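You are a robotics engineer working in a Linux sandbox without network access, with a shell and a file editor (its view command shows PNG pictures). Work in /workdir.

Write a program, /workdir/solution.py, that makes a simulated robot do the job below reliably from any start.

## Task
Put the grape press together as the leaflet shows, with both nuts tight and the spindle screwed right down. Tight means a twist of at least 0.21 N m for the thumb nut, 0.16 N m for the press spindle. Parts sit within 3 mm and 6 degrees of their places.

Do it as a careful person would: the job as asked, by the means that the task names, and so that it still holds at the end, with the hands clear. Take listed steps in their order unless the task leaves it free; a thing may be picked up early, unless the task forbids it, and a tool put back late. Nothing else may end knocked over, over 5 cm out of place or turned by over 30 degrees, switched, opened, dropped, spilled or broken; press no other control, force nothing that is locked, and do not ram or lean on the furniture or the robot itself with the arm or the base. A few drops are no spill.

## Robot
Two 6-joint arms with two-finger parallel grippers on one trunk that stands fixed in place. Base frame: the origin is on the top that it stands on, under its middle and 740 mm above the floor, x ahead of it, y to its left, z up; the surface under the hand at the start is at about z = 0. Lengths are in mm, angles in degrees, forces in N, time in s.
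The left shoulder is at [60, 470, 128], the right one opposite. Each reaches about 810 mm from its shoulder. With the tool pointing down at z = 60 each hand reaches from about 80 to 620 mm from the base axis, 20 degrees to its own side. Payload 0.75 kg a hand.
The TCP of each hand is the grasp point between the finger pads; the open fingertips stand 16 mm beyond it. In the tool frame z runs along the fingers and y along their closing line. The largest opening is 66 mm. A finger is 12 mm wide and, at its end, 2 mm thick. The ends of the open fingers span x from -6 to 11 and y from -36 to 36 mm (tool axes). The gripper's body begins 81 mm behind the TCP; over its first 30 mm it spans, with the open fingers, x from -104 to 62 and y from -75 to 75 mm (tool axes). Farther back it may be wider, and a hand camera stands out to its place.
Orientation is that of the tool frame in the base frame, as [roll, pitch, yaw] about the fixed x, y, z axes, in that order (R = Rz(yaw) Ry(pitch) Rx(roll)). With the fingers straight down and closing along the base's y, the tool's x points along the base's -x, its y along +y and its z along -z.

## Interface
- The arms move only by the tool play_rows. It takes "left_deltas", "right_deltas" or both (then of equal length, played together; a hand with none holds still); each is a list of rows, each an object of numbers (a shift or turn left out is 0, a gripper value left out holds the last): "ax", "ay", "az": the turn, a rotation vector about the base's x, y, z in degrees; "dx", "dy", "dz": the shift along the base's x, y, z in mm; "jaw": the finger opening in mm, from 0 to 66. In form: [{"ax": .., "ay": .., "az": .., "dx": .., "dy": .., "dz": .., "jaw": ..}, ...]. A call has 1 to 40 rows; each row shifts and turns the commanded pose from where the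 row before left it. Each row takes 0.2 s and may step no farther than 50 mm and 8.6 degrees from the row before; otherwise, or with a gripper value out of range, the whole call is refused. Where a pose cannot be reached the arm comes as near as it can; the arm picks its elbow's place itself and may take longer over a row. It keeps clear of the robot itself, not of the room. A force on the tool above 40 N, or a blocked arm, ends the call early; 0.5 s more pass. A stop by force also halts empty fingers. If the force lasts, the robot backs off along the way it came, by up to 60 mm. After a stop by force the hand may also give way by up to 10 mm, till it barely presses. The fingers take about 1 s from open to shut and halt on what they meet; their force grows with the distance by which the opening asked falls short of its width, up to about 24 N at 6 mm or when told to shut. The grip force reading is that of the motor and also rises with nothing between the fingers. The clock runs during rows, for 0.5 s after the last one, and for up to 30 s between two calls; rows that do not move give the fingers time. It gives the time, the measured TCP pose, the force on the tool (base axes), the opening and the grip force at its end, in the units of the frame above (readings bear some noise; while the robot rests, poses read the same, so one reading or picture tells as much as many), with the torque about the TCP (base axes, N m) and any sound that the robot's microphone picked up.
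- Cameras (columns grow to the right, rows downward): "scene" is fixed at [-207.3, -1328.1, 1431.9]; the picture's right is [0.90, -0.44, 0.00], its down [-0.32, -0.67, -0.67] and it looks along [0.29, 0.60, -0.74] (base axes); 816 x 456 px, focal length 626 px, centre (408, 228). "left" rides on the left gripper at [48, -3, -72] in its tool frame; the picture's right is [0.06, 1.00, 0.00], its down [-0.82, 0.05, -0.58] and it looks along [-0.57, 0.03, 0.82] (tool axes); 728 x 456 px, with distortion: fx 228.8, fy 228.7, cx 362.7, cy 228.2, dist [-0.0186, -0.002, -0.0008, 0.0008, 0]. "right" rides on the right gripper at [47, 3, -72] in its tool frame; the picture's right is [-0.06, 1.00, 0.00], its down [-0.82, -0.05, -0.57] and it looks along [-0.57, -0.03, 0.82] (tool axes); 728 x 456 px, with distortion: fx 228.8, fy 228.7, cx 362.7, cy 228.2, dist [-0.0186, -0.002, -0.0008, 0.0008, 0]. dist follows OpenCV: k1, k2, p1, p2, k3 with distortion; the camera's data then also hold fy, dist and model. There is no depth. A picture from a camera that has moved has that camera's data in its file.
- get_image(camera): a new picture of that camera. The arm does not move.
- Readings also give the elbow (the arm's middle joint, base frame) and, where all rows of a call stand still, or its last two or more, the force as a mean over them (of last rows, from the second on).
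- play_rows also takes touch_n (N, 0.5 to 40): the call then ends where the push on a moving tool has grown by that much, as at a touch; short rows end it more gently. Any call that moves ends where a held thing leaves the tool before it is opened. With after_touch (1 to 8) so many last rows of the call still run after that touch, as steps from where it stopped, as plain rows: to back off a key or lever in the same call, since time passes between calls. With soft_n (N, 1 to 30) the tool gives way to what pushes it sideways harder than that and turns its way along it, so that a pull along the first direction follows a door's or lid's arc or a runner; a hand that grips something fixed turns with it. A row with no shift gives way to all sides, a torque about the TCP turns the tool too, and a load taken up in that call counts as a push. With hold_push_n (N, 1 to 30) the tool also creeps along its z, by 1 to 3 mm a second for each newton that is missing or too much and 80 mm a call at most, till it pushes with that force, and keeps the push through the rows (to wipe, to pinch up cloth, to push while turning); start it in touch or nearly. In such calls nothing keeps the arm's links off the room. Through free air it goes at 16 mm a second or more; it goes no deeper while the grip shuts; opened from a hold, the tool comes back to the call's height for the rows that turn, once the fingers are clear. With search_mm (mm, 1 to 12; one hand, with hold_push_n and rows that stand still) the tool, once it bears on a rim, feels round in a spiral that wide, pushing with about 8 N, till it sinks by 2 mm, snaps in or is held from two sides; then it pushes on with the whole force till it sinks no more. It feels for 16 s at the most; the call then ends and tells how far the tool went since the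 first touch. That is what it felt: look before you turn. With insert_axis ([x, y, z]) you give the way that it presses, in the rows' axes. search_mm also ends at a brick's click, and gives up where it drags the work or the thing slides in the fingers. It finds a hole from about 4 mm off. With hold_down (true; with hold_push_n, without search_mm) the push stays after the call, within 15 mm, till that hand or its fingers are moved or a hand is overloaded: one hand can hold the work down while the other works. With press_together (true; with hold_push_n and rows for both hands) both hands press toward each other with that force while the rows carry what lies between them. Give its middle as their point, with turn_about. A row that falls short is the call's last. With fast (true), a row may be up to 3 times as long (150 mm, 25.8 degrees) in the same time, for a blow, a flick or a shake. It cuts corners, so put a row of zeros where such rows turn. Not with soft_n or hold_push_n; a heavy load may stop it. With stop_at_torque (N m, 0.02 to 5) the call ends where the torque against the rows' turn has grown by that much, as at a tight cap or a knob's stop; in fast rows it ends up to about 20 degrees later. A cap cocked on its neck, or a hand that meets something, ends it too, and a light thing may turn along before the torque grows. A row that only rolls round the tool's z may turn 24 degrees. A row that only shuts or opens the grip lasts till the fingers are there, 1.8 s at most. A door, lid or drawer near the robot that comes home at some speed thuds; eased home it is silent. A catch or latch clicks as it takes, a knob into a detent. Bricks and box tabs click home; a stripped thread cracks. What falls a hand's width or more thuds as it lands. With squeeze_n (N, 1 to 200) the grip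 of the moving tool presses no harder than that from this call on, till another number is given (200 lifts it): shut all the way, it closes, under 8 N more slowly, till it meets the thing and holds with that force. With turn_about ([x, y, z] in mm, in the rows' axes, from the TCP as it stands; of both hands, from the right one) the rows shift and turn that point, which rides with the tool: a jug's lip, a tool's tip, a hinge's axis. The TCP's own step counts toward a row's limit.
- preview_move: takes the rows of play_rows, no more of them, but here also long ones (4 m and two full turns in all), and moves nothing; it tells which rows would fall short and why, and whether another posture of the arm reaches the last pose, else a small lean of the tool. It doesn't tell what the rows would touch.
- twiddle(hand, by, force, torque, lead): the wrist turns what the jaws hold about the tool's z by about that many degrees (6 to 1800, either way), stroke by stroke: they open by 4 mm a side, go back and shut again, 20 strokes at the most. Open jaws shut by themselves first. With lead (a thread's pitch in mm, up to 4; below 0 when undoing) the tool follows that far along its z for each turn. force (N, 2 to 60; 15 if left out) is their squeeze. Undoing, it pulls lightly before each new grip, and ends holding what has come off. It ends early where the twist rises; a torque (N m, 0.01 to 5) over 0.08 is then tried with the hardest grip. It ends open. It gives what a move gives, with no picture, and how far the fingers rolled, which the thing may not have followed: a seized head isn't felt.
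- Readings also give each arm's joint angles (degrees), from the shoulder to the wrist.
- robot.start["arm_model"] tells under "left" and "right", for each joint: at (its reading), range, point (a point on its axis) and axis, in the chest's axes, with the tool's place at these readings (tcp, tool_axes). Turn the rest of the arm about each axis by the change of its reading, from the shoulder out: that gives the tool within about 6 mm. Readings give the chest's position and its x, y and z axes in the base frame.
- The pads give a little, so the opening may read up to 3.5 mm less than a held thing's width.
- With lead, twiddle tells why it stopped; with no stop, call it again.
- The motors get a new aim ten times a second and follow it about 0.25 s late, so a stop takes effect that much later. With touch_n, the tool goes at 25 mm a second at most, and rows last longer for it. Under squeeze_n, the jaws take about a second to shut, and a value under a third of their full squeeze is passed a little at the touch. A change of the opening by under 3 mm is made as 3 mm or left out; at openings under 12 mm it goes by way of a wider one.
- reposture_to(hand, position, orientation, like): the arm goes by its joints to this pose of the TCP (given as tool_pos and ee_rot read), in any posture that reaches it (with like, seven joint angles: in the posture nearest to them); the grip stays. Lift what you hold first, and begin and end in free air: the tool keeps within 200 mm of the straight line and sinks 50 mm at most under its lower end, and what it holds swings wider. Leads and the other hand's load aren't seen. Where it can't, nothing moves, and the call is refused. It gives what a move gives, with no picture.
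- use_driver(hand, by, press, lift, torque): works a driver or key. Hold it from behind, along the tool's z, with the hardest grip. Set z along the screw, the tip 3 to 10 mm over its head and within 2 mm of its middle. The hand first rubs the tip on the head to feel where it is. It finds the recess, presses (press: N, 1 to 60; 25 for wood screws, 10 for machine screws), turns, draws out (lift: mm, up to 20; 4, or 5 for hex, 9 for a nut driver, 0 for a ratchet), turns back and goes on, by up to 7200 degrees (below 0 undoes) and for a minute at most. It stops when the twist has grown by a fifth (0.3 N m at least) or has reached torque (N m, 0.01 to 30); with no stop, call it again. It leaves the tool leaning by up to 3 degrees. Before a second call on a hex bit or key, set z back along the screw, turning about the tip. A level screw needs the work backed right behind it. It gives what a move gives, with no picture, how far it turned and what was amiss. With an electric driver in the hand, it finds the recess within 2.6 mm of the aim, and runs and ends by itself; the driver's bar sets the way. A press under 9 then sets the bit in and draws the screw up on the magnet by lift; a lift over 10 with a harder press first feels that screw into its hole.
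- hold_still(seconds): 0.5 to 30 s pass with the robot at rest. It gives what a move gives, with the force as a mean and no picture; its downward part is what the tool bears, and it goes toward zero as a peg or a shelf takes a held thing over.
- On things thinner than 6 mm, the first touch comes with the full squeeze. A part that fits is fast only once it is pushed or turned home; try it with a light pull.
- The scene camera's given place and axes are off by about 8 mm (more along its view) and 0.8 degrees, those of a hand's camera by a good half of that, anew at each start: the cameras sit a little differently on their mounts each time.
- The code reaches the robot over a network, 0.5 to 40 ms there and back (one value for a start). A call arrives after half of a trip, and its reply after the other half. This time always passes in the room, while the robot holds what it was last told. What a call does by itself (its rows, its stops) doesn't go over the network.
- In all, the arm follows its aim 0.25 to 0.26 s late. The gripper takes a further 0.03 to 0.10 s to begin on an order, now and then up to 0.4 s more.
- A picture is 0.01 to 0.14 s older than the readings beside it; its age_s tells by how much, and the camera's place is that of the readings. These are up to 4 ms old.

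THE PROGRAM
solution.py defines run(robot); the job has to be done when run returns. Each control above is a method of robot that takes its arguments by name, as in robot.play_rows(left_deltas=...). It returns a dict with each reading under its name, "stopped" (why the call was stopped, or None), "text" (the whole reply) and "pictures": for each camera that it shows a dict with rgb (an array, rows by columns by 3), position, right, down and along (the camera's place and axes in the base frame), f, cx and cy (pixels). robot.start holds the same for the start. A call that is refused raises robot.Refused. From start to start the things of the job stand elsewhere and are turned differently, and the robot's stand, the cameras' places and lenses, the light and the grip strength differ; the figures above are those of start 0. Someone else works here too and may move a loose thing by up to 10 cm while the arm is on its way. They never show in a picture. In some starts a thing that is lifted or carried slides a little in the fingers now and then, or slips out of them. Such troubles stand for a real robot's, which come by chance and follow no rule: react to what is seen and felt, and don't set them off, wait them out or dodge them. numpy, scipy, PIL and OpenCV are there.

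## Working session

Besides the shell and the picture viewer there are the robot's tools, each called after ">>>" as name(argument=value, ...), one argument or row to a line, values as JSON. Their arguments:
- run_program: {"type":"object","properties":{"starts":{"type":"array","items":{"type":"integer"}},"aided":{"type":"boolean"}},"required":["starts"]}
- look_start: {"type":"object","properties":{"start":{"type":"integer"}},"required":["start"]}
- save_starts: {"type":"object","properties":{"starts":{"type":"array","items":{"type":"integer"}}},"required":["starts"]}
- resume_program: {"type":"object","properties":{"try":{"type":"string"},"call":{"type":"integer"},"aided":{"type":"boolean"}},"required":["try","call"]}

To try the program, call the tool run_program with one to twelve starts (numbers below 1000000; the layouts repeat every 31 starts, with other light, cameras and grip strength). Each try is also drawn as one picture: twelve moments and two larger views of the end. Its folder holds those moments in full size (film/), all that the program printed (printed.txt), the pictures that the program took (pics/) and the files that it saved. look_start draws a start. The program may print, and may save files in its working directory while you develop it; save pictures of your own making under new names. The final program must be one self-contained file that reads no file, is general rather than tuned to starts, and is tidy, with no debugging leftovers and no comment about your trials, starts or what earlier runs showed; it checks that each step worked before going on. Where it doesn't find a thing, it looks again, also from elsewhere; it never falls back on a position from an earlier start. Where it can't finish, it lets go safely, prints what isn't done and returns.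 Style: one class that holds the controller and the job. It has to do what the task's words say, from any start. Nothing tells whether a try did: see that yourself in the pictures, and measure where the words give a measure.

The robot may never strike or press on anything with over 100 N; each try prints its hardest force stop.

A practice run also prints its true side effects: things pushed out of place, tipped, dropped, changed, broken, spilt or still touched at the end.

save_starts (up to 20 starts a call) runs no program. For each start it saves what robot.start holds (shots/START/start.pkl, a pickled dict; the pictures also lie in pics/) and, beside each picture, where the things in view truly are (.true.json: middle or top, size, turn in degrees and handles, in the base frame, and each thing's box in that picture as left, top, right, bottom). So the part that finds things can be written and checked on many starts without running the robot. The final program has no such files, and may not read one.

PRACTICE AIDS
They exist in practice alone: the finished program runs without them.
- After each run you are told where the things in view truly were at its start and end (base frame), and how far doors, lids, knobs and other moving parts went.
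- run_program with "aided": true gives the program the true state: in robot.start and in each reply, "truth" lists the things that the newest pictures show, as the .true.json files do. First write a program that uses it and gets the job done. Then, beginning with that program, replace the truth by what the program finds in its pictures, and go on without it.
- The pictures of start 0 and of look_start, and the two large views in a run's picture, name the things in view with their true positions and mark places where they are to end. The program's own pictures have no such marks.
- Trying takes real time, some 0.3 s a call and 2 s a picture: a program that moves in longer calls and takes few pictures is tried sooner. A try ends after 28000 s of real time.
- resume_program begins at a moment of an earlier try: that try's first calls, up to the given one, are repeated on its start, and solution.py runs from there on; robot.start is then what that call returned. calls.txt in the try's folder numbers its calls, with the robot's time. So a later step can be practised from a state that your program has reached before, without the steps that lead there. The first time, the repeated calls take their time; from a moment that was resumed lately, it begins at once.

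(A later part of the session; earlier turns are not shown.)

View /workdir/tmp/b11.png

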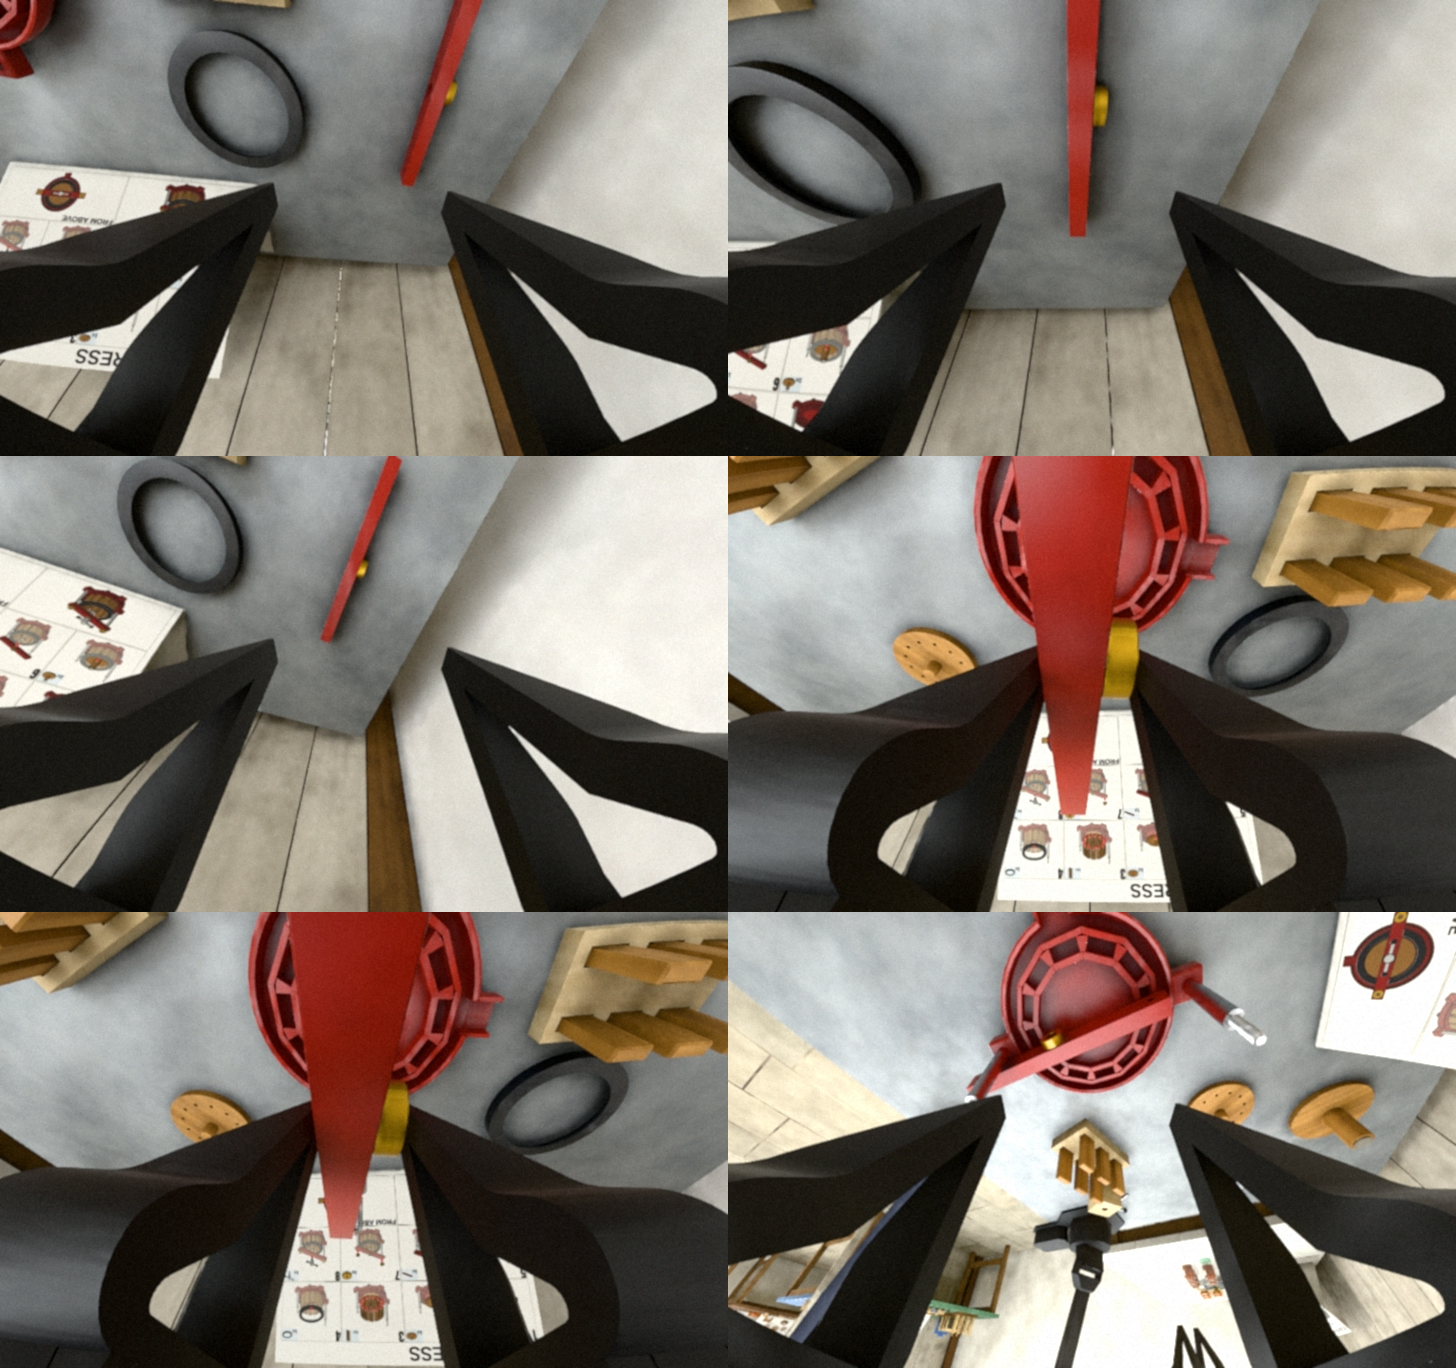

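```bash
cd /workdir; cat src/c_parts.py; grep -n -i "rest\b\|rests\|UPTURNED\|ON_RIM\|LYING" src/[d-j]_*.py | cut -c1-210
```

```text
# ---------------------------------------------------------------- the parts
# Each part's origin is the middle of its underside, as it stands in the press.

FLOOR, RING_TOP, POST_TOP, STUD_TOP, POCKET_RADIUS, POST_RADIUS = 24.0, 38.0, 156.0, 188.0, 70.45, 115.0
PLATE_SEAT, HOOP_SEAT, BEAM_SEAT, NUT_SEAT, SPINDLE_SEAT = 40.5, 100.0, 150.0, 168.0, 127.0
FLAT = (-20, 20)


def pan_shape():
    tangent = np.tan(np.radians(15))
    pocket = np.vstack([line((57.8, -57.8 * tangent, RING_TOP), (57.8, 57.8 * tangent, RING_TOP), 6),
                        line((82.15, -82.15 * tangent, RING_TOP), (82.15, 82.15 * tangent, RING_TOP), 8),
                        moved(shift(POCKET_RADIUS), rectangle(6.4, 14.3, RING_TOP))[::2]])
    rim = np.vstack([circle(95.3, RING_TOP), circle(100.4, RING_TOP)])
    edges = [moved(about(2, 30 * k), pocket) for k in range(12)]
    edges.append(rim[(np.abs(rim[:, 1]) > 18) & ((np.abs(rim[:, 0]) > 20) | (rim[:, 1] > 0))])
    solids = [drum(83.6, (0, RING_TOP), bore=58.3), drum(100.5, (0, RING_TOP), bore=95.3), drum(100, (0, FLOOR)),
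              box((-17.4, 17.4), (-121, -100), (10, RING_TOP))]
    posts = []
    for side in (-1, 1):
        post = shift(side * POST_RADIUS)
        edges += [line((side * 17.4, -101, RING_TOP), (side * 17.4, -121, RING_TOP)),
                  moved(post, rectangle(16, 15.7, RING_TOP - 1.8))]
        solids.append(box((-16, 16), (-15.6, 15.6), (0, RING_TOP - 1.9), post))
        posts += [drum(7.5, (RING_TOP, POST_TOP), post), drum(4, (POST_TOP, STUD_TOP), post)]
    patch = [drum(101, FLAT), box((-131, 131), (-15, 15), FLAT), box((-17, 17), (-121, 0), FLAT)]
    return shape(solids + posts, edges, posts, period=360, patch=("red", RING_TOP, patch))


def turned_shape(steps, tint, bore=None):
    """A stack of drums, each given by its radius and the height of its top."""
    tops = [0] + [top for _, top in steps]
    drums = [drum(radius, (tops[k], top)) for k, (radius, top) in enumerate(steps)]
    edges = [circle(radius, z) for k, (radius, top) in enumerate(steps) for z in (tops[k], top)]
    edges += [circle(bore, tops[-1])] if bore else []
    return shape(drums, edges, drums, patch=(tint, max(steps)[1], [drum(max(steps)[0], FLAT)]))


def brick_shape(x, y, height, period, tint, more=()):
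    return shape([box((-x, x), (-y, y), (0, height))],
                 [rectangle(x, y, height), rectangle(x, y, 0), uprights(x, y, (0, height)), *more],
                 period=period, patch=(tint, height, [box((-x, x), (-y, y), FLAT)]))


def beam_shape():
    beam = brick_shape(131.8, 15.8, 18, 180, "red", [circle(14, 28), circle(6.2, 28)]
                       + [circle(4.5, 18, side * POST_RADIUS) for side in (-1, 1)]
                       + [line((-70, y, z), (70, y, z)) for y, z in product((-15.8, 15.8), (0, 18))])
    beam.drums = [drum(14, (18, 28))]
    beam.solids += beam.drums
    return beam


def stud_shape():
    """A stud with the beam's end round it, in the pan's frame."""
    stud, faces = drum(4, (NUT_SEAT, STUD_TOP - 1), shift(POST_RADIUS)), (BEAM_SEAT, NUT_SEAT)
    edges = [line((85, y, z), (131.3, y, z), 2) for y, z in product((-15.3, 15.3), faces)]
    edges += [line((131.3, -15.3, z), (131.3, 15.3, z), 2) for z in faces] + 2 * [circle(3, STUD_TOP, POST_RADIUS)]
    return shape([box((0, 131.3), (-15.3, 15.3), faces), stud], edges, 2 * [stud])


def spindle_shape():
    bar = shift(z=BAR_HEIGHT) @ about(0, 90)
    drums = [drum(4.7, (1, 21)), drum(5.7, (23, 51)), drum(13.2, (51, 79.5)), drum(4.35, (-41, 41), bar)]
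    knobs = [drum(5, (side * 43, side * 53), bar) for side in (-1, 1)]
    return shape(drums + knobs, 2 * [circle(13.2, 51), circle(13.2, 79.5), circle(3.4, 0)], drums,
                 2 * [((0, side * 48, BAR_HEIGHT), 8) for side in (-1, 1)], 180)


def at_rest(own, rest, period, patch):
    """A shape as it lies on the table; rest is its pose there."""
    lying = joined([(own, rest)])
    lying.period, lying.patch, lying.rest = period, patch, rest
    return lying


BAR_HEIGHT = 70.0
PAN, BEAM, STUD, SPINDLE = pan_shape(), beam_shape(), stud_shape(), spindle_shape()
DRAIN = turned_shape([(56.5, 12), (8.4, 33.3)], "warm")
PLATE = turned_shape([(62.5, 12), (16.9, 82), (12, 85)], "warm")
NUT = turned_shape([(8, 4), (15, 14)], "warm", 4.1)
HOOP = shape([drum(84, (0, 18), bore=80), drum(84, (14, 18), bore=65.2)], [circle(84, 18), circle(65.2, 18), circle(84, 0)],
             period=30, patch=("dark", 18, [drum(84, FLAT, bore=65)]))
STAVE = shape([box((-14, 14), (-6, 6), (2.3, 87.7)), box((-12.55, 12.55), (-4.55, 4.55), (0, 90))],
              [rectangle(12.55, 4.55, 90), rectangle(14, 6, 87.7), rectangle(14, 6, 2.3), uprights(14, 6, (2.3, 87.7))],
              period=180)
RACK = brick_shape(72, 45, 25.5, 180, "warm")
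SLOTS = [shift(x, y, 6) for x, y in product((-46, 0, 46), (-27, 27))]
POCKETS = [about(2, 30 * k) @ shift(POCKET_RADIUS, 0, FLOOR) @ about(2, 90) for k in range(12)]
FULL_RACK = at_rest(joined([(RACK, np.eye(4))] + [(STAVE, slot) for slot in SLOTS]), np.eye(4), 180, RACK.patch)
BLOCK = brick_shape(29.7, 29.7, 59.5, 90, "warm", [circle(7.2, 59.5)])
NUT_UPTURNED, NUT_ON_RIM = shift(z=14) @ about(0, 180), shift(z=15) @ about(1, 90) @ shift(z=-9)
SPINDLE_REST = shift(z=13.2) @ about(1, 90) @ shift(z=-BAR_HEIGHT)
KNOBS = [drum(7.5, FLAT, shift(0, y)) for y in (-48, 48)]
LYING_SPINDLE = at_rest(SPINDLE, SPINDLE_REST, 360, ("dark", 13, KNOBS))
UPRIGHT_SPINDLE = at_rest(SPINDLE, shift(z=7.5), 180, ("dark", 77, KNOBS))
del UPRIGHT_SPINDLE.solids[:2]   # its hub rests on the block, and its shank may be in there
LYING_STAVES = [at_rest(STAVE, shift(z=z) @ about(2, yaw) @ about(axis, 90) @ shift(z=-45), 180,
                        ("warm", 2 * z, [box((-45, 45), (-y, y), FLAT)])) for axis, yaw, y, z in ((0, 90, 14, 6), (1, 0, 6, 14))]
SHEET = shift(z=1) @ about(1, -60) @ shift(150.5)
LEAFLET = shape([box((-150, 150), (-211, 211), (-20, 0), SHEET)], [moved(SHEET, rectangle(150.5, 211.5, 0))], period=50,
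                patch=("pale", 12, [box((7, 40), (-211, 211), FLAT)]))


def finger_shape(gap):
    """The outlines of the fingertips, in the tool frame."""
    outlines = (((-0.4, 0, 16), (9.1, 0, 16)), ((9.1, 2.3, 16), (14.6, 12, -9.1)), ((-0.4, 0, 16), (-17.2, 4.8, -28.5)))
    return shape([], [line(*(np.add(ends, (0, gap / 2 - 0.1, 0)) * (1, side, 1)), 1.5)
                      for ends in outlines for side in (-1, 1)])
src/d_see.py:41:    """The row and column of each pixel, or of the nearest one in the picture."""
src/e_hand.py:50:    nearest = gaps(points.reshape(-1, 3), solids).reshape(points.shape[:-1])
src/e_hand.py:51:    return ((np.minimum(nearest, points[..., 2]) if table else nearest) - balls[:, 3]).min(-1)
src/e_hand.py:130:    return SPINDLE_REST if own is SPINDLE else np.eye(4)
src/e_hand.py:135:    return LYING_STAVES if own is STAVE else [LYING_SPINDLE, UPRIGHT_SPINDLE] if own is SPINDLE else [own]
src/f_move.py:59:        """The aim that leaves the arm at rest at these joints."""
src/f_move.py:88:    def play(self, arm, path, learn=False, rest=False, **options):
src/f_move.py:91:        With learn the leads are bettered by how far the joints fall short; with rest the arm is kept from creeping on."""
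src/f_move.py:97:        ran = self.send(arm, aims[1:] + rest * [aims[-1], aims[-1], self.idle_aim(arm, resting)], **options)
src/f_move.py:116:    def glide(self, arm, goal, step=12.0, rest=False):
src/f_move.py:119:        return self.play(arm, [solve(arm.side, between(*ends, share)) for share in self.paced(arm, arm.joints, goal, step)], rest=rest)
src/g_look.py:96:        self.things.append(Record(name=name, shape=own, pose=pose, base=base, firm=base is not None, rest=np.eye(4),
src/g_look.py:110:        return members, joined([(member.shape, thing.rest @ inverse(thing.pose) @ member.pose) for member in members])
src/g_look.py:114:        (members, own), ground = self.whole(thing), self.grounded(thing) @ inverse(thing.rest)
src/g_look.py:123:        result.pose = result.pose @ thing.rest
src/g_look.py:180:                if own is LYING_SPINDLE:   # steel shows little edge
src/h_handle.py:62:        ground = thing.pose @ inverse(thing.rest)
src/h_handle.py:63:        return level(ground) @ thing.rest if thing.base is None and abs(ground[2, 3]) < 9 and tilt(ground) < 6 else thing.pose
src/h_handle.py:67:        return 0 if abs((self.grounded(thing) @ inverse(thing.rest))[2, 3]) < 1 else 22
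src/h_handle.py:90:        rests = [about(2, yaw) @ rest_of(thing.shape) for yaw in yaws]
src/h_handle.py:92:            rests += [about(2, yaw) @ NUT_ON_RIM for yaw in range(0, 360, 45)]
src/h_handle.py:95:        poses = np.array([shift(*spot) @ rest for spot, rest in product(spots, rests)])
src/h_handle.py:145:        ground, upright = nut.pose @ inverse(nut.rest), nut.pose[2, 2] > 0
src/h_handle.py:147:            nut.rest = NUT_UPTURNED if upright else np.eye(4)
src/h_handle.py:148:            nut.pose = ground @ nut.rest
src/h_handle.py:215:        thing.rest, thing.pose = thing.rest @ plan.turn, (expected := thing.pose @ plan.turn)
src/h_handle.py:352:        self.glide(arm, self.carrying(arm, shift(*aside) @ seat_of(place), place.depth + 20, 7), 9, rest=True)
src/h_handle.py:470:        on_rim = thing.shape is NUT and abs(thing.pose[2, 2]) < 0.5
src/h_handle.py:471:        thing.rest = np.eye(4) if place.base else NUT_ON_RIM if on_rim else rest_of(thing.shape)
src/i_screw.py:57:            self.play(arm, [goal if joint_room(arm.side, goal) > 0 else joints], learn=True, rest=True)
src/i_screw.py:80:            self.glide(arm, joints(0), 8, rest=True)
src/i_screw.py:134:            self.glide(arm, self.reaching(arm, thing.pose @ hold, 4), 8, rest=True)
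src/j_job.py:19:        looks = [at_rest(self.whole(thing)[1], np.eye(4), 360, RACK.patch)] if members else looks_of(thing.shape)
src/j_job.py:32:        turn = min(symmetries(thing.shape), key=lambda turn: length(twist(inverse(thing.pose) @ pose @ own.rest @ turn)[3:]))
src/j_job.py:33:        self.relocate(thing, pose @ own.rest @ turn)
src/j_job.py:34:        thing.base, thing.rest, thing.lost = None, own.rest @ turn, False
src/j_job.py:116:            thing = self.add(name, own, pose @ look.rest)
src/j_job.py:117:            thing.rest, self.wall = look.rest, max(self.wall, carry(pose, look.edges[:, :3])[:, 1].max() + 45)
```

```bash
cd /workdir; sed -n 1,150p src/h_handle.py
```

```text
    # ------------------------------------------------------------ planning a grasp

    def headroom(self, thing, pose, depth):
        """How far a thing has to be over this pose to be well clear of all around it."""
        rises = np.arange(depth + 22, depth + 130, 8.0)
        free = room(np.array([shift(z=rise) @ pose for rise in rises]), skin(thing.shape.solids), self.solids([thing])) > 14
        return rises[free.argmax()] if free.any() else rises[-1]

    def effort(self, arm, tool, width, depth, rise, solids, bend):
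        """How awkward it is to have the tool here, to draw it back and to lift it; infinite if it cannot be done.

        The elbow should have this bend at least."""
        poses = [tool, shift(z=depth + 8) @ tool, tool @ shift(z=-30), shift(z=rise) @ tool]
        postures = []
        for pose, give in zip(poses, (0, 0, 4, (rise - depth) / 7)):
            postures.append(self.posture(arm, pose, give))
            if postures[-1] is None:
                return np.inf
        balls, postures = hand_balls(width + 8), np.array(postures)
        poses = np.array(poses + [tool @ shift(z=-15), shift(z=rise / 2) @ tool])
        space = min(room(poses, balls, solids, table=False).min(), room(tool, balls[balls[:, 2] < -20], []),
                    room(links(arm.side, postures)[0], FOREARM_BALLS, solids).min() - 8)
        if space < 1.5 or room(tool, balls, []) < 0:
            return np.inf
        strain = max(0, 14 - joint_room(arm.side, postures[:2]).min()) / 6 + abs(postures[0, 3]) / 60 + abs(postures[0, 5]) / 200
        stretch = max(0, 58 - postures[0, 2]) / 25 + max(0, bend - postures[0, 2]) / 2.5
        return strain + stretch + max(0, 10 - space) / 2.5

    def efforts(self, thing, places, keys=None, crowd=(), lifting=False):
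        """For each arm and grasp, or for those given: the least effort of having the thing at one of the places,
        with its turn and that place. The crowd are solids that are only thought to be there."""
        table, turns = {}, symmetries(thing.shape)
        for place, arm in product(places, self.arms.values()):
            pose = seat_of(place)
            numbers = [number for number, hold in enumerate(thing.shape.grasps)
                       if (keys is None or (arm.side, number) in keys) and (place.base is None or hold.cost < MAKESHIFT)]
            if not numbers or apart(pose, SHOULDER[arm.side]) > 860:
                continue
            rise = self.headroom(thing, pose, place.depth)
            bend = 0 if thing.shape is not BEAM or place.base else BEND_TO_LIFT if lifting else BEND_TO_LOWER
            solids = [solid for solid in [*self.obstacles(arm, [thing]), *crowd] if gaps(pose[None, :3, 3], [solid], 400)[0] < 400]
            for number, turn in product(numbers, turns):
                hold = thing.shape.grasps[number]
                cost = self.effort(arm, pose @ turn @ hold.pose, hold.width, place.depth, rise, solids, bend) + hold.cost / 2
                if cost < table.get((arm.side, number), [np.inf])[0]:
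                    table[arm.side, number] = cost, turn, place
        return table

    def pair(self, thing, picks, places):
        """The easiest way to take the thing to a place with one grasp, or None. Grasps that were tried on it count less."""
        costs = {key: picks[key][0] + places[key][0] + 2 * thing.tried.count(key) for key in picks if key in places}
        if not costs:
            return None
        key = min(costs, key=costs.get)
        hold, first, (placing, final, place) = thing.shape.grasps[key[1]], picks[key][1], places[key]
        return Record(arm=self.arms[key[0]], key=key, thing=thing, turn=first @ inverse(final), hold=final @ hold.pose,
                      width=hold.width, place=place, cost=costs[key], placing=placing, picks=picks)

    def grounded(self, thing):
        """The thing's pose, but right on the table if that is where it lies."""
        ground = thing.pose @ inverse(thing.rest)
        return level(ground) @ thing.rest if thing.base is None and abs(ground[2, 3]) < 9 and tilt(ground) < 6 else thing.pose

    def sunk(self, thing):
        """How deep a loose thing may stand in another."""
        return 0 if abs((self.grounded(thing) @ inverse(thing.rest))[2, 3]) < 1 else 22

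    def picks(self, thing):
        return self.efforts(thing, [target(None, self.grounded(thing), self.sunk(thing))], lifting=True)

    def slots(self):
        return [target(rack, slot, 19.5) for rack in self.named("rack") for slot in SLOTS]

    def pockets(self):
        return [target(self.pan, seat, RING_TOP - FLOOR) for seat in POCKETS]

    def vacant(self, thing, places, margin=1):
        """Those of the places that nothing else of the thing's kind is in the way of."""
        others = self.solids([other for other in self.things if other is thing or other.shape is not thing.shape])
        return [place for place in places if room(seat_of(place), skin(thing.shape.solids), others, table=False) > margin]

    def resting_places(self, thing, sides):
        """Places where the thing can be put down for a while in reach of these arms, the best first."""
        slots = self.vacant(thing, self.slots()) if thing.shape is STAVE else []
        slots.sort(key=lambda slot: apart(seat_of(slot), thing.pose))
        if slots and len(sides) == 1:
            return slots
        yaws = np.arange(0, 360 if thing.shape is SPINDLE else thing.shape.period or 1, 30)
        rests = [about(2, yaw) @ rest_of(thing.shape) for yaw in yaws]
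        if thing.shape is NUT and thing.pose[2, 2] < 0.5:
            rests += [about(2, yaw) @ NUT_ON_RIM for yaw in range(0, 360, 45)]
        spots = [(x, y) for x, y in product(range(130, 540, 20), range(-450, 451, 20))
                 if all(220 < length(np.subtract((x, y), SHOULDER[side][:2, 3])) < 740 for side in sides)]
        poses = np.array([shift(*spot) @ rest for spot, rest in product(spots, rests)])
        space = room(poses, skin(thing.shape.solids)[::5], self.solids([thing]) + ROBOT, table=False)
        reach = np.max([np.abs(length(poses[:, :2, 3] - SHOULDER[side][:2, 3]) - 420) for side in sides], axis=0)
        order = np.argsort(reach / 6 - np.minimum(space, 60) + self.random.uniform(0, 30, len(poses)))
        return slots + [target(None, pose, 0) for pose in poses[order[space[order] > 14][:120]]]

    def stopover(self, thing, picks, places):
        """A plan that sets the thing down where a second grasp can take it on to its place, or else where it lies freer."""
        plans, spare = [], []
        for stop in self.resting_places(thing, {side for side, _ in [*picks, *places]}) if picks and places else ():
            if first := self.pair(thing, picks, self.efforts(thing, [stop], picks)):
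                second = self.pair(thing, self.efforts(thing, [stop], places, lifting=True), places)
                first.cost += second.cost if second else 20
                (plans if second else spare).append(first)
            if len(plans) == (10 if thing.shape is BEAM else 4):
                break
        return min(plans or spare[:1], key=lambda plan: plan.cost, default=None)

    def plan(self, thing, options):
        """How to take the thing to one of these places, or to a stopover if that is much easier; None if there is no way."""
        picks, places = self.picks(thing), self.efforts(thing, options)
        direct = self.pair(thing, picks, places)
        if direct and direct.cost < (6 if thing.shape is BEAM else 8):
            return direct
        detour = self.stopover(thing, picks, places)
        return detour if not direct or detour and detour.cost < direct.cost - 1 else direct

    # ------------------------------------------------------------ taking hold and letting go

    def inspect(self, arm, thing, tool):
        """Looks at a thing from just behind where the tool is or will be; tells whether the thing is there."""
        spot, turn, solids = carry(tool, PAD), shift(*-tool[:3, 3]) @ tool, self.obstacles(arm)
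        for distance in np.arange(140, 260, 20) + 0.25 * np.ptp(thing.shape.edges[:, :3], axis=0).max():
            joints = self.posture(arm, camera_on(spot, distance, turn), 14)
            if joints is not None and self.clearance(arm, joints, solids) > 14:
                break
        else:
            joints = self.vantage(arm, spot, 220)
        self.travel(arm, joints)
        view = self.view(self.snap(arm))
        if thing.base is None:
            if (seen := self.observe(view, thing, 8, 10)) and thing.shape is NUT and len(thing.tried) > 1:
                self.check_face(view, thing)
            return seen
        if not self.observe(view, thing.base, 3 if thing.base is self.pan else 8, 8) and thing.base is not self.pan:
            return False
        return self.behold_member(view, thing, thing.pose)

    def check_face(self, view, nut):
        """Makes sure that a nut, which may have fallen, has that face up which it is thought to have."""
        ground, upright = nut.pose @ inverse(nut.rest), nut.pose[2, 2] > 0
        if abs(nut.pose[2, 2]) > 0.9 and tilt(ground) < 10 and shows_boss(view, ground) == upright:
            nut.rest = NUT_UPTURNED if upright else np.eye(4)
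            nut.pose = ground @ nut.rest
            raise Setback("the thumb nut lies the other way up")
```

```bash
cd /workdir; sed -n 95,216p src/g_look.py; sed -n 1,135p src/j_job.py
```

```text
    def add(self, name, own, pose, base=None):
        self.things.append(Record(name=name, shape=own, pose=pose, base=base, firm=base is not None, rest=np.eye(4),
                                  lost=False, tried=[]))
        return self.things[-1]

    def relocate(self, thing, pose):
        """Moves a thing in the mind, with all that stands on it."""
        change = pose @ inverse(thing.pose)
        for member in self.things:
            if member is thing or member.base is thing:
                member.pose = change @ member.pose

    def whole(self, thing):
        """A thing with all that is firm on it: these things, and their shape as it stands on the table."""
        members = [member for member in self.things if member is thing or member.base is thing and member.firm]
        return members, joined([(member.shape, thing.rest @ inverse(thing.pose) @ member.pose) for member in members])

    def behold(self, view, thing, doubt=3.0, tries=4, others=()):
        """Fits a thing that stands on the table, with all that is firm on it; gives the fit, or None if it is not seen."""
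        (members, own), ground = self.whole(thing), self.grounded(thing) @ inverse(thing.rest)
        tipping = 5.0 if thing.shape is SPINDLE or ground[2, 3] > 1 else max(0.7, doubt / 8)
        result = best_fit(view, own, ground, (doubt, doubt, max(2.5, doubt / 2), tipping, tipping, doubt / 2), tries,
                          self.solids(members) + list(others))
        enough = 0.43 if thing.shape is SPINDLE else 0.52   # steel and fitted parts show little edge
        if thing is self.pan and result.share > 0.25:
            enough = 0.36 if len(members) > 14 else 0.43
        if result.match < enough or result.share < (0.05 if thing is self.pan else 0.12):
            return None
        result.pose = result.pose @ thing.rest
        return result

    def observe(self, view, thing, doubt=3.0, tries=4):
        if result := self.behold(view, thing, doubt, tries):
            self.relocate(thing, result.pose)
        return result

    def stand_by(self, arm, place):
        """Has the other hand's camera watch the held thing over its place, from the side and from a new one each time."""
        watcher, spot = self.other(arm), carry(seat_of(place), (0, 0, place.depth))
        middle = spot + (carry(place.base.pose, (0, 0, 70)) - spot) / 3
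        facing, hand = heading(spot - SHOULDER[watcher.side][:3, 3]), self.other_arm(watcher)
        solids, around = self.obstacles(watcher) + hand, spot + 30 * np.array(list(product((-1, 1), repeat=3)))
        part = carry(shift(z=place.depth + 9) @ seat_of(place), self.random.choice(arm.held.shape.edges[:, :3], 20))
        stances = []
        for swing, lean, distance in product(range(-75, 76, 15), (35, 45, 55, 65), (250, 290, 330)):
            tool = camera_on(middle, distance, pointing(facing + swing, lean))
            joints = self.posture(watcher, tool)
            if joints is not None and self.clearance(watcher, joints, solids) > 29:
                eye = carry(tool, CAMERA)
                blind = 2 * hidden(eye, around, hand).mean() + hidden(eye, part, hand + self.solids([arm.held])).mean()
                blind += 0.25 * (1 - abs(tool[:2, 0] @ self.tool(arm)[:2, 1]) / length(tool[:2, 0]))
                blind += 0.5 * (watcher.watching and apart(tool, self.tool(watcher)) < 90)
                stances.append((50 * blind + abs(swing) / 6 + abs(lean - 55) / 3 + distance / 8, joints))
        watcher.watching = True
        for _, joints in sorted(stances, key=lambda stance: stance[0])[:4]:
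            with suppress(Setback):
                return self.travel(watcher, joints)
        watcher.watching = False

    def candidates(self, shots, own, others, tries=3):
        results = [best_fit(view, own, guess, (15, 15, 3, 1, 1, 10), tries, others, enough=0.72 if tries < 10 else 0.9)
                   for view in map(self.view, shots) for guess in likely_places(view, own, 3, others)]
        chosen = []
        for result in sorted(results, key=merit, reverse=True):
            if merit(result) > 0.25 and all(apart(result.pose, other.pose) > 20 for other in chosen):
                chosen.append(result)
        return chosen

    def nearest_arm(self, pose):
        return self.arms["left" if pose[1, 3] > 0 else "right"]

    def surveys(self, arm):
        """Sets of pictures of the whole table, strip by strip, from this arm's side on."""
        for side, y in product((arm, self.other(arm)), (330, 140, 520)):
            yield self.survey(side, y)

    def confirm(self, own, guess, others):
        """Looks closely at a shape that seems to be on the table; gives its pose if it is there."""
        distance = 240 + 0.6 * np.ptp(own.edges[:, :3], axis=0).max()
        for swing in (0, self.random.choice((-70, 70))):
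            with suppress(Setback):
                view = self.view(self.look_at(self.nearest_arm(guess), carry(guess, (0, 0, own.patch[1])), distance, swing=swing))
                guesses = [guess] + [place for place in likely_places(view, own, 3, others) if apart(place, guess) < 60]
                result = max((best_fit(view, own, place, (10, 10, 3, 2, 2, 10), 5, others) for place in guesses), key=merit)
                enough = 0.5 if own.patch is RACK.patch else 0.53 if own is UPRIGHT_SPINDLE else 0.6
                if own is LYING_SPINDLE:   # steel shows little edge
                    enough = 0.38 if len(guesses) > 1 else 0.52
                if merit(result) < enough - 0.12 or abs(result.pose[2, 3]) > 9 or not fits_in(own, result.pose, others):
                    break
                if merit(result) > enough:
                    return result.pose
        return None

    def find(self, arm, looks, outlooks, without=()):
        """Finds one of these shapes on the table, by sets of pictures and most likely on this arm's side; gives it and its pose."""
        others = self.solids(without)
        for shots in outlooks:
            found = [(merit(result) + 0.1 * (self.nearest_arm(result.pose) is arm) - 0.1 * (own is UPRIGHT_SPINDLE), own, result.pose)
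                     for own in looks for result in self.candidates(shots, own, others)]
            for _, own, guess in sorted(found, key=lambda item: -item[0])[:3]:
                if (pose := self.confirm(own, guess, others)) is not None:
                    return own, pose
        return None, None

    def find_stray(self, thing, shots):
        """Finds a thing that fell and does not lie flat on the table; gives its shape and its pose."""
        views, near = list(map(self.view, shots)), [other for other in self.things if not other.lost and apart(other.pose, thing.pose) < 330]
        for view in views:
            for other in (other for other in near if other.base is None):
                self.observe(view, other)
            view.distances = edge_distances(view, joined([(other.shape, other.pose) for other in near or [self.pan]]))
        found, others = [], self.solids()
        holes = self.vacant(thing, self.slots() + self.pockets()) if thing.shape is STAVE else []
        guesses = [seat for seat in map(seat_of, holes) if apart(seat, thing.pose) < 50]
        edges = np.vstack([visible_edges(thing.shape, 200 * np.array(eye)) for eye in product((-1, 1), repeat=3)])
        poses = fallen(thing.shape, thing.pose, others, self.random)
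        for guess in guesses + climb(views, self.random.choice(edges, 50), poses, self.random):
            results = sorted((best_fit(view, thing.shape, guess, (3, 3, 3, 4, 4, 4), 5, others) for view in views), key=merit)
            if results[-1] is not NO_FIT and self.vacant(thing, [target(None, results[-1].pose, 0)], -4):
                found.append((sum(map(merit, results[-2:])), results[-1].pose))
        score, pose = max(found, key=lambda item: item[0], default=(0, None))
        return (thing.shape, pose) if score > 1.0 else (None, None)

    # ------------------------------------------------------------ the job

    def stock_rack(self, rack):
        """Sees which of the rack's staves still stand in it; the others are lost."""
        view = self.view(self.look_at(self.nearest_arm(rack.pose), carry(rack.pose, (0, 0, 60)), 270))
        self.observe(view, rack)
        for stave in self.named("stave"):
            if stave.base is rack and not self.behold_member(view, stave, stave.pose):
                stave.base, stave.firm, stave.lost = None, False, True

    def search(self, thing):
        """Finds a thing again that was moved or has fallen."""
        if thing is self.pan:
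            return self.find_pan_again()
        if thing.base is not None and thing.base is not self.pan and not thing.lost:
            return self.search(thing.base)
        members = [member for member in self.things if member.base is thing]
        looks = [at_rest(self.whole(thing)[1], np.eye(4), 360, RACK.patch)] if members else looks_of(thing.shape)
        arm, thing.lost = self.nearest_arm(thing.pose), True
        shots = []
        for swing in (0, 65, -65):
            with suppress(Setback):
                shots.append(self.look_at(arm, (*thing.pose[:2, 3], 20), 330, swing=swing, lean=10))
        own, pose = self.find(arm, looks, [shots], [thing] + members)
        if own is None and shots and not members:
            own, pose = self.find_stray(thing, shots)
        if own is None:
            own, pose = self.find(arm, looks, self.surveys(arm), [thing] + members)
        if own is None:
            raise Setback(f"the {thing.name} was not found")
        turn = min(symmetries(thing.shape), key=lambda turn: length(twist(inverse(thing.pose) @ pose @ own.rest @ turn)[3:]))
        self.relocate(thing, pose @ own.rest @ turn)
        thing.base, thing.rest, thing.lost = None, own.rest @ turn, False
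        if members:
            self.stock_rack(thing)

    def rise(self, arm):
        """Takes the hand out of a tight spot."""
        if self.clearance(arm, arm.joints, self.obstacles(arm)) < 12:
            self.relax(arm)
            tool = self.tool(arm)
            for way in (50, 35, 20):
                if (joints := self.posture(arm, shift(z=way) @ tool if arm.held else tool @ shift(z=-way), 8)) is not None:
                    self.glide(arm, joints, 8)
                    break

    def set_aside(self, arm):
        """Puts down what the hand holds; from a little above the table, if it has slid in the fingers."""
        thing, options, solids = arm.held, [], self.obstacles(arm)
        thing.pose = self.tool(arm) @ arm.grip
        places = self.resting_places(thing, [arm.side])
        for first, lift in product(range(0, len(places), 15), (0, 5, 11)):
            for place in places[first:first + 15]:
                place = target(place.base, shift(z=lift * (place.base is None)) @ place.seat, place.depth)
                rise = self.headroom(thing, seat_of(place), place.depth)
                for turn in symmetries(thing.shape):
                    tool = seat_of(place) @ inverse(arm.grip @ turn)
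                    effort = self.effort(arm, tool, arm.width, place.depth, rise, solids, BEND_TO_LOWER * (thing.shape is BEAM))
                    options += [(effort + len(options) / 50, place, turn)] * bool(effort < np.inf)
            if options:
                _, place, turn = min(options, key=lambda option: option[0])
                arm.grip, arm.first_grip = arm.grip @ turn, arm.first_grip @ turn
                return self.put(arm, place)
        raise Setback(f"there is no place to put the {thing.name} down")

    def put_back(self, arm):
        """Lowers the beam onto the table right below it, if the arm was stopped because it is too stretched to raise it."""
        beam, pose = arm.held, self.tool(arm) @ arm.grip
        way = np.array([shift(z=height) @ level(pose) for height in np.linspace(0, pose[2, 3], 5)])
        if not arm.sure and arm.joints[2] < 44 and pose[2, 3] < 80 and room(
                way, skin(BEAM.solids), self.solids([beam]), table=False).min() > 2:
            beam.tried += 2 * beam.tried[-1:]
            self.take_aim(arm)
            self.glide(arm, self.carrying(arm, level(pose), 8, 5), 7)
            self.lower(arm, target(None, level(pose), 0))

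    def recover(self):
        """After a setback: frees the hands and finds what is lost."""
        for arm in self.arms.values():
            arm.watching = False
            if arm.held and not self.holds(arm):
                arm.held.pose, arm.held.lost, arm.held = self.tool(arm) @ arm.grip, True, None
            if arm.held and arm.held.shape is BEAM:
                self.put_back(arm)
            self.rise(arm)
        for arm in self.arms.values():
            if arm.held:
                self.set_aside(arm)
        for thing in self.things:
            if thing.lost:
                self.search(thing)

    def get_bearings(self):
        """Clears the hands from the middle, takes pictures of the table, and calibrates the arms on the pan."""
        for arm in self.arms.values():
            self.take_aim(arm)
            self.play(arm, np.linspace(arm.joints, arm.joints + (0, -7, 0, 0, 4, 0), 4)[1:])
        for arm in self.arms.values():
            arm.shots = self.survey(arm, 330)
        self.calibrate()
        leaflets = self.candidates([shot for arm in self.arms.values() for shot in arm.shots[2:]], LEAFLET, self.solids(), 20)
        self.wall = max(self.wall, left_edge(map(self.view, self.arms["left"].shots)) + 30)
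        self.unknown[0] = box((100, 800), (-700, 700), (0, 100))
        if leaflets and leaflets[0].match > 0.6:
            self.add("leaflet", LEAFLET, leaflets[0].pose)
            del self.unknown[1]

    def take_stock(self):
        """Finds the next of the things on the table. The block is only in the way, and need not be found."""
        side, name, own = self.wanted[0]
        arm = self.arms[side]
        outlooks = chain((arm.shots, self.other(arm).shots), self.surveys(arm))
        look, pose = self.find(arm, [FULL_RACK] if own is RACK else looks_of(own), outlooks)
        if look is not None:
            thing = self.add(name, own, pose @ look.rest)
            thing.rest, self.wall = look.rest, max(self.wall, carry(pose, look.edges[:, :3])[:, 1].max() + 45)
            for slot in SLOTS if own is RACK else ():
                self.add("stave", STAVE, pose @ slot, thing)
            if look is UPRIGHT_SPINDLE and not self.named("block"):   # strong light may wash out the block that bears it
                self.add("block", BLOCK, pose)
        elif own is not BLOCK:
            raise Setback(f"the {name} was not found")
        del self.wanted[0]
        if not self.wanted:
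            del self.unknown[0]

    def named(self, name):
        return [thing for thing in self.things if thing.name == name]

    def find_pan_again(self):
        """Looks for the pan, with all that is fitted to it, round where it was. Its ring looks alike after a twelfth of a turn."""
        def best_of(places):
            results = [NO_FIT]
            for place in places:
```

```bash
cd /workdir; sed -n 88,140p src/e_hand.py; sed -n 425,471p src/h_handle.py; grep -n "def bring\|def fit_part\|def move_to\|no grasp takes" -B12 -A22 src/j_job.py | sed -n 1,60p; cat dev/f147.py | head -40; cat src/s8.py; sed -n 95,112p runs/054_start11/calls.txt | cut -c1-80
```

```text
                  for yaw, lean, roll, side in product((90, -90), (0, 18, -18), (52, 66, 90, 115, 128), (-1, 1))]
SPINDLE.grasps += [grasp((0, 0, 38), 11.5, yaw, side * lean)
                   for lean, yaw, side in product((90, 112, 130, 142), (0, -20, 20, -38, 38), (-1, 1))]
# Threads: the heights at which a part begins to screw and is down; the fingertips' height on it, with its slack; the width at
# which it is turned; how far the fingers open and lift between strokes; and the twist in N m at which it is tight.
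NUT.thread = Record(start=176, seat=NUT_SEAT, pitch=1.25, turns=6, grip=6.8, slack=1.8, width=30, opening=40, lift=0, tight=0.21)
SPINDLE.thread = Record(start=139.5, seat=SPINDLE_SEAT, pitch=2.0, turns=7, grip=65, slack=4, width=26, opening=45, lift=24, tight=0.16)
STOP_TWIST = 0.48   # more than it takes to run the spindle right down


def camera_on(target, distance, turn):
    """The tool pose with this turn from which the camera sees the target well above the fingers."""
    return shift(*(target - carry(turn, CAMERA + distance * np.array([-0.12, 0, 1])))) @ turn


def symmetries(own):
    """The turns that leave a shape as it was."""
    turns = [about(2, turn) for turn in range(0, 360, own.period or 15)]
    return turns + [turn @ shift(z=90) @ about(0, 180) for turn in turns if own is STAVE]


def target(base, seat, depth):
    """A place for a part: its seat on a base (None: the table) and how deep it enters there."""
    return Record(base=base, seat=seat, depth=depth)


def seat_of(place):
    return place.seat if place.base is None else place.base.pose @ place.seat


# Views of the pan for the calibration: swing, lean and roll of the hand, and the camera's distance.
PAN_VIEWS = ((0, 15, 0, 330), (-40, 25, 60, 330), (0, 15, 120, 310), (0, 35, 0, 360), (40, 25, -60, 330), (0, 15, -120, 310),
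             (0, 0, -20, 290), (60, 25, 0, 340), (-60, 25, 20, 340), (0, 10, 75, 300), (0, 10, -75, 300), (0, 25, 0, 420))


Setback = RuntimeError   # a step went wrong; it may be tried again
BEND_TO_LIFT, BEND_TO_LOWER = 53, 38   # of the elbow, for the heavy beam
MOST_TRIES = 12   # in a row that bring no progress


def rest_of(own):
    """The pose in which a shape is put down on the table."""
    return SPINDLE_REST if own is SPINDLE else np.eye(4)


def looks_of(own):
    """The ways in which a loose shape may lie on the table."""
    return LYING_STAVES if own is STAVE else [LYING_SPINDLE, UPRIGHT_SPINDLE] if own is SPINDLE else [own]


STOCK = (("right", "rack", RACK), ("left", "rack", RACK), ("left", "hoop", HOOP), ("left", "beam", BEAM),
         ("left", "thumb nut", NUT), ("left", "thumb nut", NUT), ("right", "pressing plate", PLATE),
         ("right", "block", BLOCK), ("right", "spindle", SPINDLE), ("right", "drain board", DRAIN))
                if bored:
                    self.dip(arm, max(brink[1] - 4 * self.dip_per_mm(arm), arm.joints[1] + 0.12))
            if self.slip_over(arm, place) if bored else self.drop_in(arm, place, brink):
                return
            self.lift_off(arm, place)
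        raise Setback(f"the {arm.held.name} does not go in")

    def press_home(self, arm, place):
        """Takes the held thing down to its seat; tells whether it got there, as far as the joints can tell."""
        for push in (3, 9):
            start = self.tool(arm) @ arm.grip
            goal = self.carrying(arm, shift(*start[:2, 3] - seat_of(place)[:2, 3]) @ seat_of(place), -push, 6)
            self.glide(arm, self.spare_wrist(arm, goal, arm.grip[:3, 3], 1.2), 5)
            if (height := self.height_over(arm, place)) < 1.5 or height > 25:
                break
        return -6 < height < max(7, place.depth / 3)

    def hover(self, arm, place):
        """Carries the held thing to just over its place."""
        rise = self.headroom(arm.held, seat_of(place), place.depth)
        give = (rise - place.depth) / 5 + 3
        self.travel(arm, self.carrying(arm, seat_of(place), rise, give))
        if not self.sight(arm, place.base):
            self.stand_by(arm, place)
            if not self.sight(arm, place.base):
                place.base.lost = True
                raise Setback(f"the {place.base.name} is not where it was")
        if rise > place.depth + 30:
            self.settle(arm, self.carrying(arm, seat_of(place), rise, give), 2.0, arm.grip[:3, 3])
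        if arm.held.shape is not NUT:
            self.glide(arm, self.carrying(arm, seat_of(place), place.depth + 9, 5), 9)

    def put(self, arm, place):
        self.hover(arm, place)
        self.lower(arm, place)

    def lower(self, arm, place):
        thing = arm.held
        if place.depth:
            self.enter(arm, place)
        else:
            self.press_home(arm, place)
        self.release(arm)
        self.other(arm).watching = False
        thing.base, thing.firm, thing.pose = place.base, False, seat_of(place)
        on_rim = thing.shape is NUT and abs(thing.pose[2, 2]) < 0.5
        thing.rest = np.eye(4) if place.base else NUT_ON_RIM if on_rim else rest_of(thing.shape)
143-        for swing in (0, 60, -60):
144-            view = self.view(self.look_at(self.nearest_arm(old), carry(old, (0, 0, 60)), 360, swing=swing, lean=10))
145-            view.distances, views = edge_distances(view, loose), views + [view]
146-            edges = self.random.choice(visible_edges(self.whole(self.pan)[1], carry(inverse(old), view.eye)), 80)
147-            poses = old @ about(2, 14 * self.random.normal(size=30000))
148-            poses[:, :2, 3] += self.random.normal(size=(30000, 2)) * self.random.uniform(5, 80, (30000, 1))
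149-            if merit(result := best_of([old] + climb(views, edges, poses, self.random, (1, 1, 0.3, 0, 0, 0.7)))) > 0.38:
150-                self.relocate(self.pan, max(result, best_of([result.pose @ about(2, turn) for turn in (-30, 30)]), key=merit).pose)
151-                self.pan.lost = False
152-                return
153-        raise Setback("the pan was not seen again")
154-
155:    def bring(self, thing, options):
156-        """Picks the thing up for one of these places, by way of stopovers if need be; gives the plan."""
157-        for _ in range(3):
158-            if (plan := self.plan(thing, options)) is None:
159-                break
160-            self.pick(plan)
161-            if plan.place.base is self.pan:
162-                return plan
163-            self.put(plan.arm, plan.place)
164:        raise Setback(f"no grasp takes the {thing.name} to its place")
165-
166-    def make_sure(self, arm, thing, tool, slack):
167-        """Makes sure that a part is on the pan where it is thought to be: from behind the tool, in doubt from other sides."""
168-        seat = inverse(self.pan.pose) @ thing.pose
169-
170-        def sits():
171-            off = inverse(self.pan.pose @ seat) @ thing.pose
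172-            return seen and length(off[:3, 3]) < slack and tilt(off) < slack + 1
173-
174-        seen = self.inspect(arm, thing, tool)
175-        for looker, swing in ((arm, 50), (self.other(arm), 0), (arm, -50)):
176-            if sits():
177-                break
178-            with suppress(Setback):
179-                if looker is not arm:
180-                    self.find_pan_again()
181-                view = self.view(self.look_at(looker, carry(self.pan.pose @ seat, (0, 0, 50)), 230, swing=swing, lean=25))
182-                seen |= bool(self.observe(view, self.pan, 8, 10)) and self.behold_member(view, thing, self.pan.pose @ seat)
183-        if not sits():
184-            thing.base, thing.lost = None, True
185-            raise Setback(f"the {thing.name} does not sit in its place")
186-        thing.pose = self.pan.pose @ seat
187-
188-    def finish(self, plan, slack=3.5):
189-        """Puts the held part in its place on the pan."""
190-        self.put(plan.arm, plan.place)
191-        self.make_sure(plan.arm, plan.thing, self.tool(plan.arm), slack)
192-        plan.thing.firm = plan.thing.shape.thread is None
193-
194:    def fit_part(self, name, seat, depth):
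195-        self.finish(self.bring(self.named(name)[0], [target(self.pan, seat, depth)]))
196-
197-    def urgency(self, plan):
198-        """How much sooner than others a pocket should be filled: it may be hard now, or get so once the others are full."""
199-        crowd = [solid for seat in POCKETS if seat is not plan.place.seat for solid in placed(self.pan.pose @ seat, STAVE.solids)]
200-        later = min((cost for cost, *_ in self.efforts(plan.thing, [plan.place], plan.picks, crowd).values()), default=20)
201-        return (2 * max(plan.placing, later) + 6 * (abs(plan.place.seat[1, 3]) < 1)
202-                + apart(seat_of(plan.place), SHOULDER[plan.arm.side]) / 60 - 1.5 * plan.arm.parked)
from mock import *
import full,builtins
class Refused(Exception): pass
def ready(d):
    for t,p in list(zip(d.named('stave'),POCKETS))+[(d.named('hoop')[0],shift(z=100)),(d.named('pressing plate')[0],shift(z=40.5)),(d.named('drain board')[0],shift(z=24)),(d.named('beam')[0],shift(z=150))]:
        t.base,t.firm,t.pose=d.pan,True,d.pan.pose@p
    d.check_face=lambda *a:None; pick=d.pick
    def spy(p):
        d.note(f'[{p.key[1]} {180-tilt(p.thing.pose@p.turn@p.hold):.0f}->{180-tilt(seat_of(p.place)@p.hold):.0f} zz{seat_of(p.place)[2,2]:.0f} {seat_of(p.place)[:3,3]}]'); pick(p)
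    d.pick=spy; return d
def l23():
    d=load('051_start23',101); d.__class__=Mock; d.robot=Rob(); d.log=[]; d.mishaps=(Setback,Rob.Refused); return d
P=print; builtins.print=lambda *a,**k:None
for case in sys.argv[1:]:
    d=ready(layout(12) if case in 'ab' else l23()); nut=d.named('thumb nut')[0]
    if case in 'ab': nut=min(d.named('thumb nut'),key=lambda n:n.pose[0,3]); nut.pose=shift(*{'a':(-18,213),'b':(-35,190)}[case])
    elif case=='e': nut.pose=shift(400,150)@about(2,30)@NUT_ON_RIM
    else: nut.rest=NUT_UPTURNED; nut.pose=shift(*{'c':(415,64),'d':(200,300)}[case])@nut.rest
    P(case,play(d,d.steps()[5:6]),flush=True)
MOST_TRIES = 5
def script(d):
    d.prepare(); d.mark('stock'); CUR.n = 1
    nuts = sorted(d.named('thumb nut'), key=lambda n: n.pose[0, 3])
    def move(nut, stops):
        done = []
        def step():
            picks = d.picks(nut); p = d.pair(nut, picks, d.efforts(nut, stops, picks))
            if p is None: raise Setback('no plan')
            d.pick(p); d.put(p.arm, p.place); done.append(1)
        d.persist(lambda: not done, step)
    if nuts[0].pose[0, 3] < 30:
        nut = nuts[0]; move(nut, [target(None, shift(-18, 213), 0)]); d.mark('corner')
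        options = [target(d.pan, shift(x, 0, 176) @ about(2, 0), 12) for x in (-115, 115)]
        def step():
            p = d.plan(nut, options); d.pick(p); d.put(p.arm, p.place)
        d.persist(lambda: nut.pose[0, 3] < 30, step); d.inspect(d.arms['left'], nut, nut.pose @ pointing(-30)); d.mark('out')
        return
    d.assemble(d.steps()[4:5])
    nut = nuts[1]; nuts[0].name = 'other nut'; spot = level(nut.pose)
    move(nut, [target(None, spot @ about(2, yaw) @ NUT_ON_RIM, 0) for yaw in range(0, 360, 45)]); d.mark('rim')
    move(nut, [target(None, spot @ NUT_UPTURNED, 0)]); d.mark('upturned')
    nut.pose, nut.rest = spot, np.eye(4)
    d.persist(lambda: nut.base is not d.pan, d.fit_screw, 'thumb nut', (-115, 115), STUD_TOP); d.mark('on')
95 206.7 s play_rows
96 208.2 s play_rows
97 208.2 s get_image
98 211.2 s play_rows
99 211.2 s get_image
100 216.0 s play_rows
101 216.0 s get_image
102 222.7 s play_rows
103 222.7 s get_image
104 226.7 s play_rows
105 226.7 s get_image
106 228.9 s play_rows
107 228.9 s get_image
108 231.9 s play_rows
109 231.9 s get_image
110 236.6 s play_rows
111 236.6 s get_image
112 242.7 s play_rows
```

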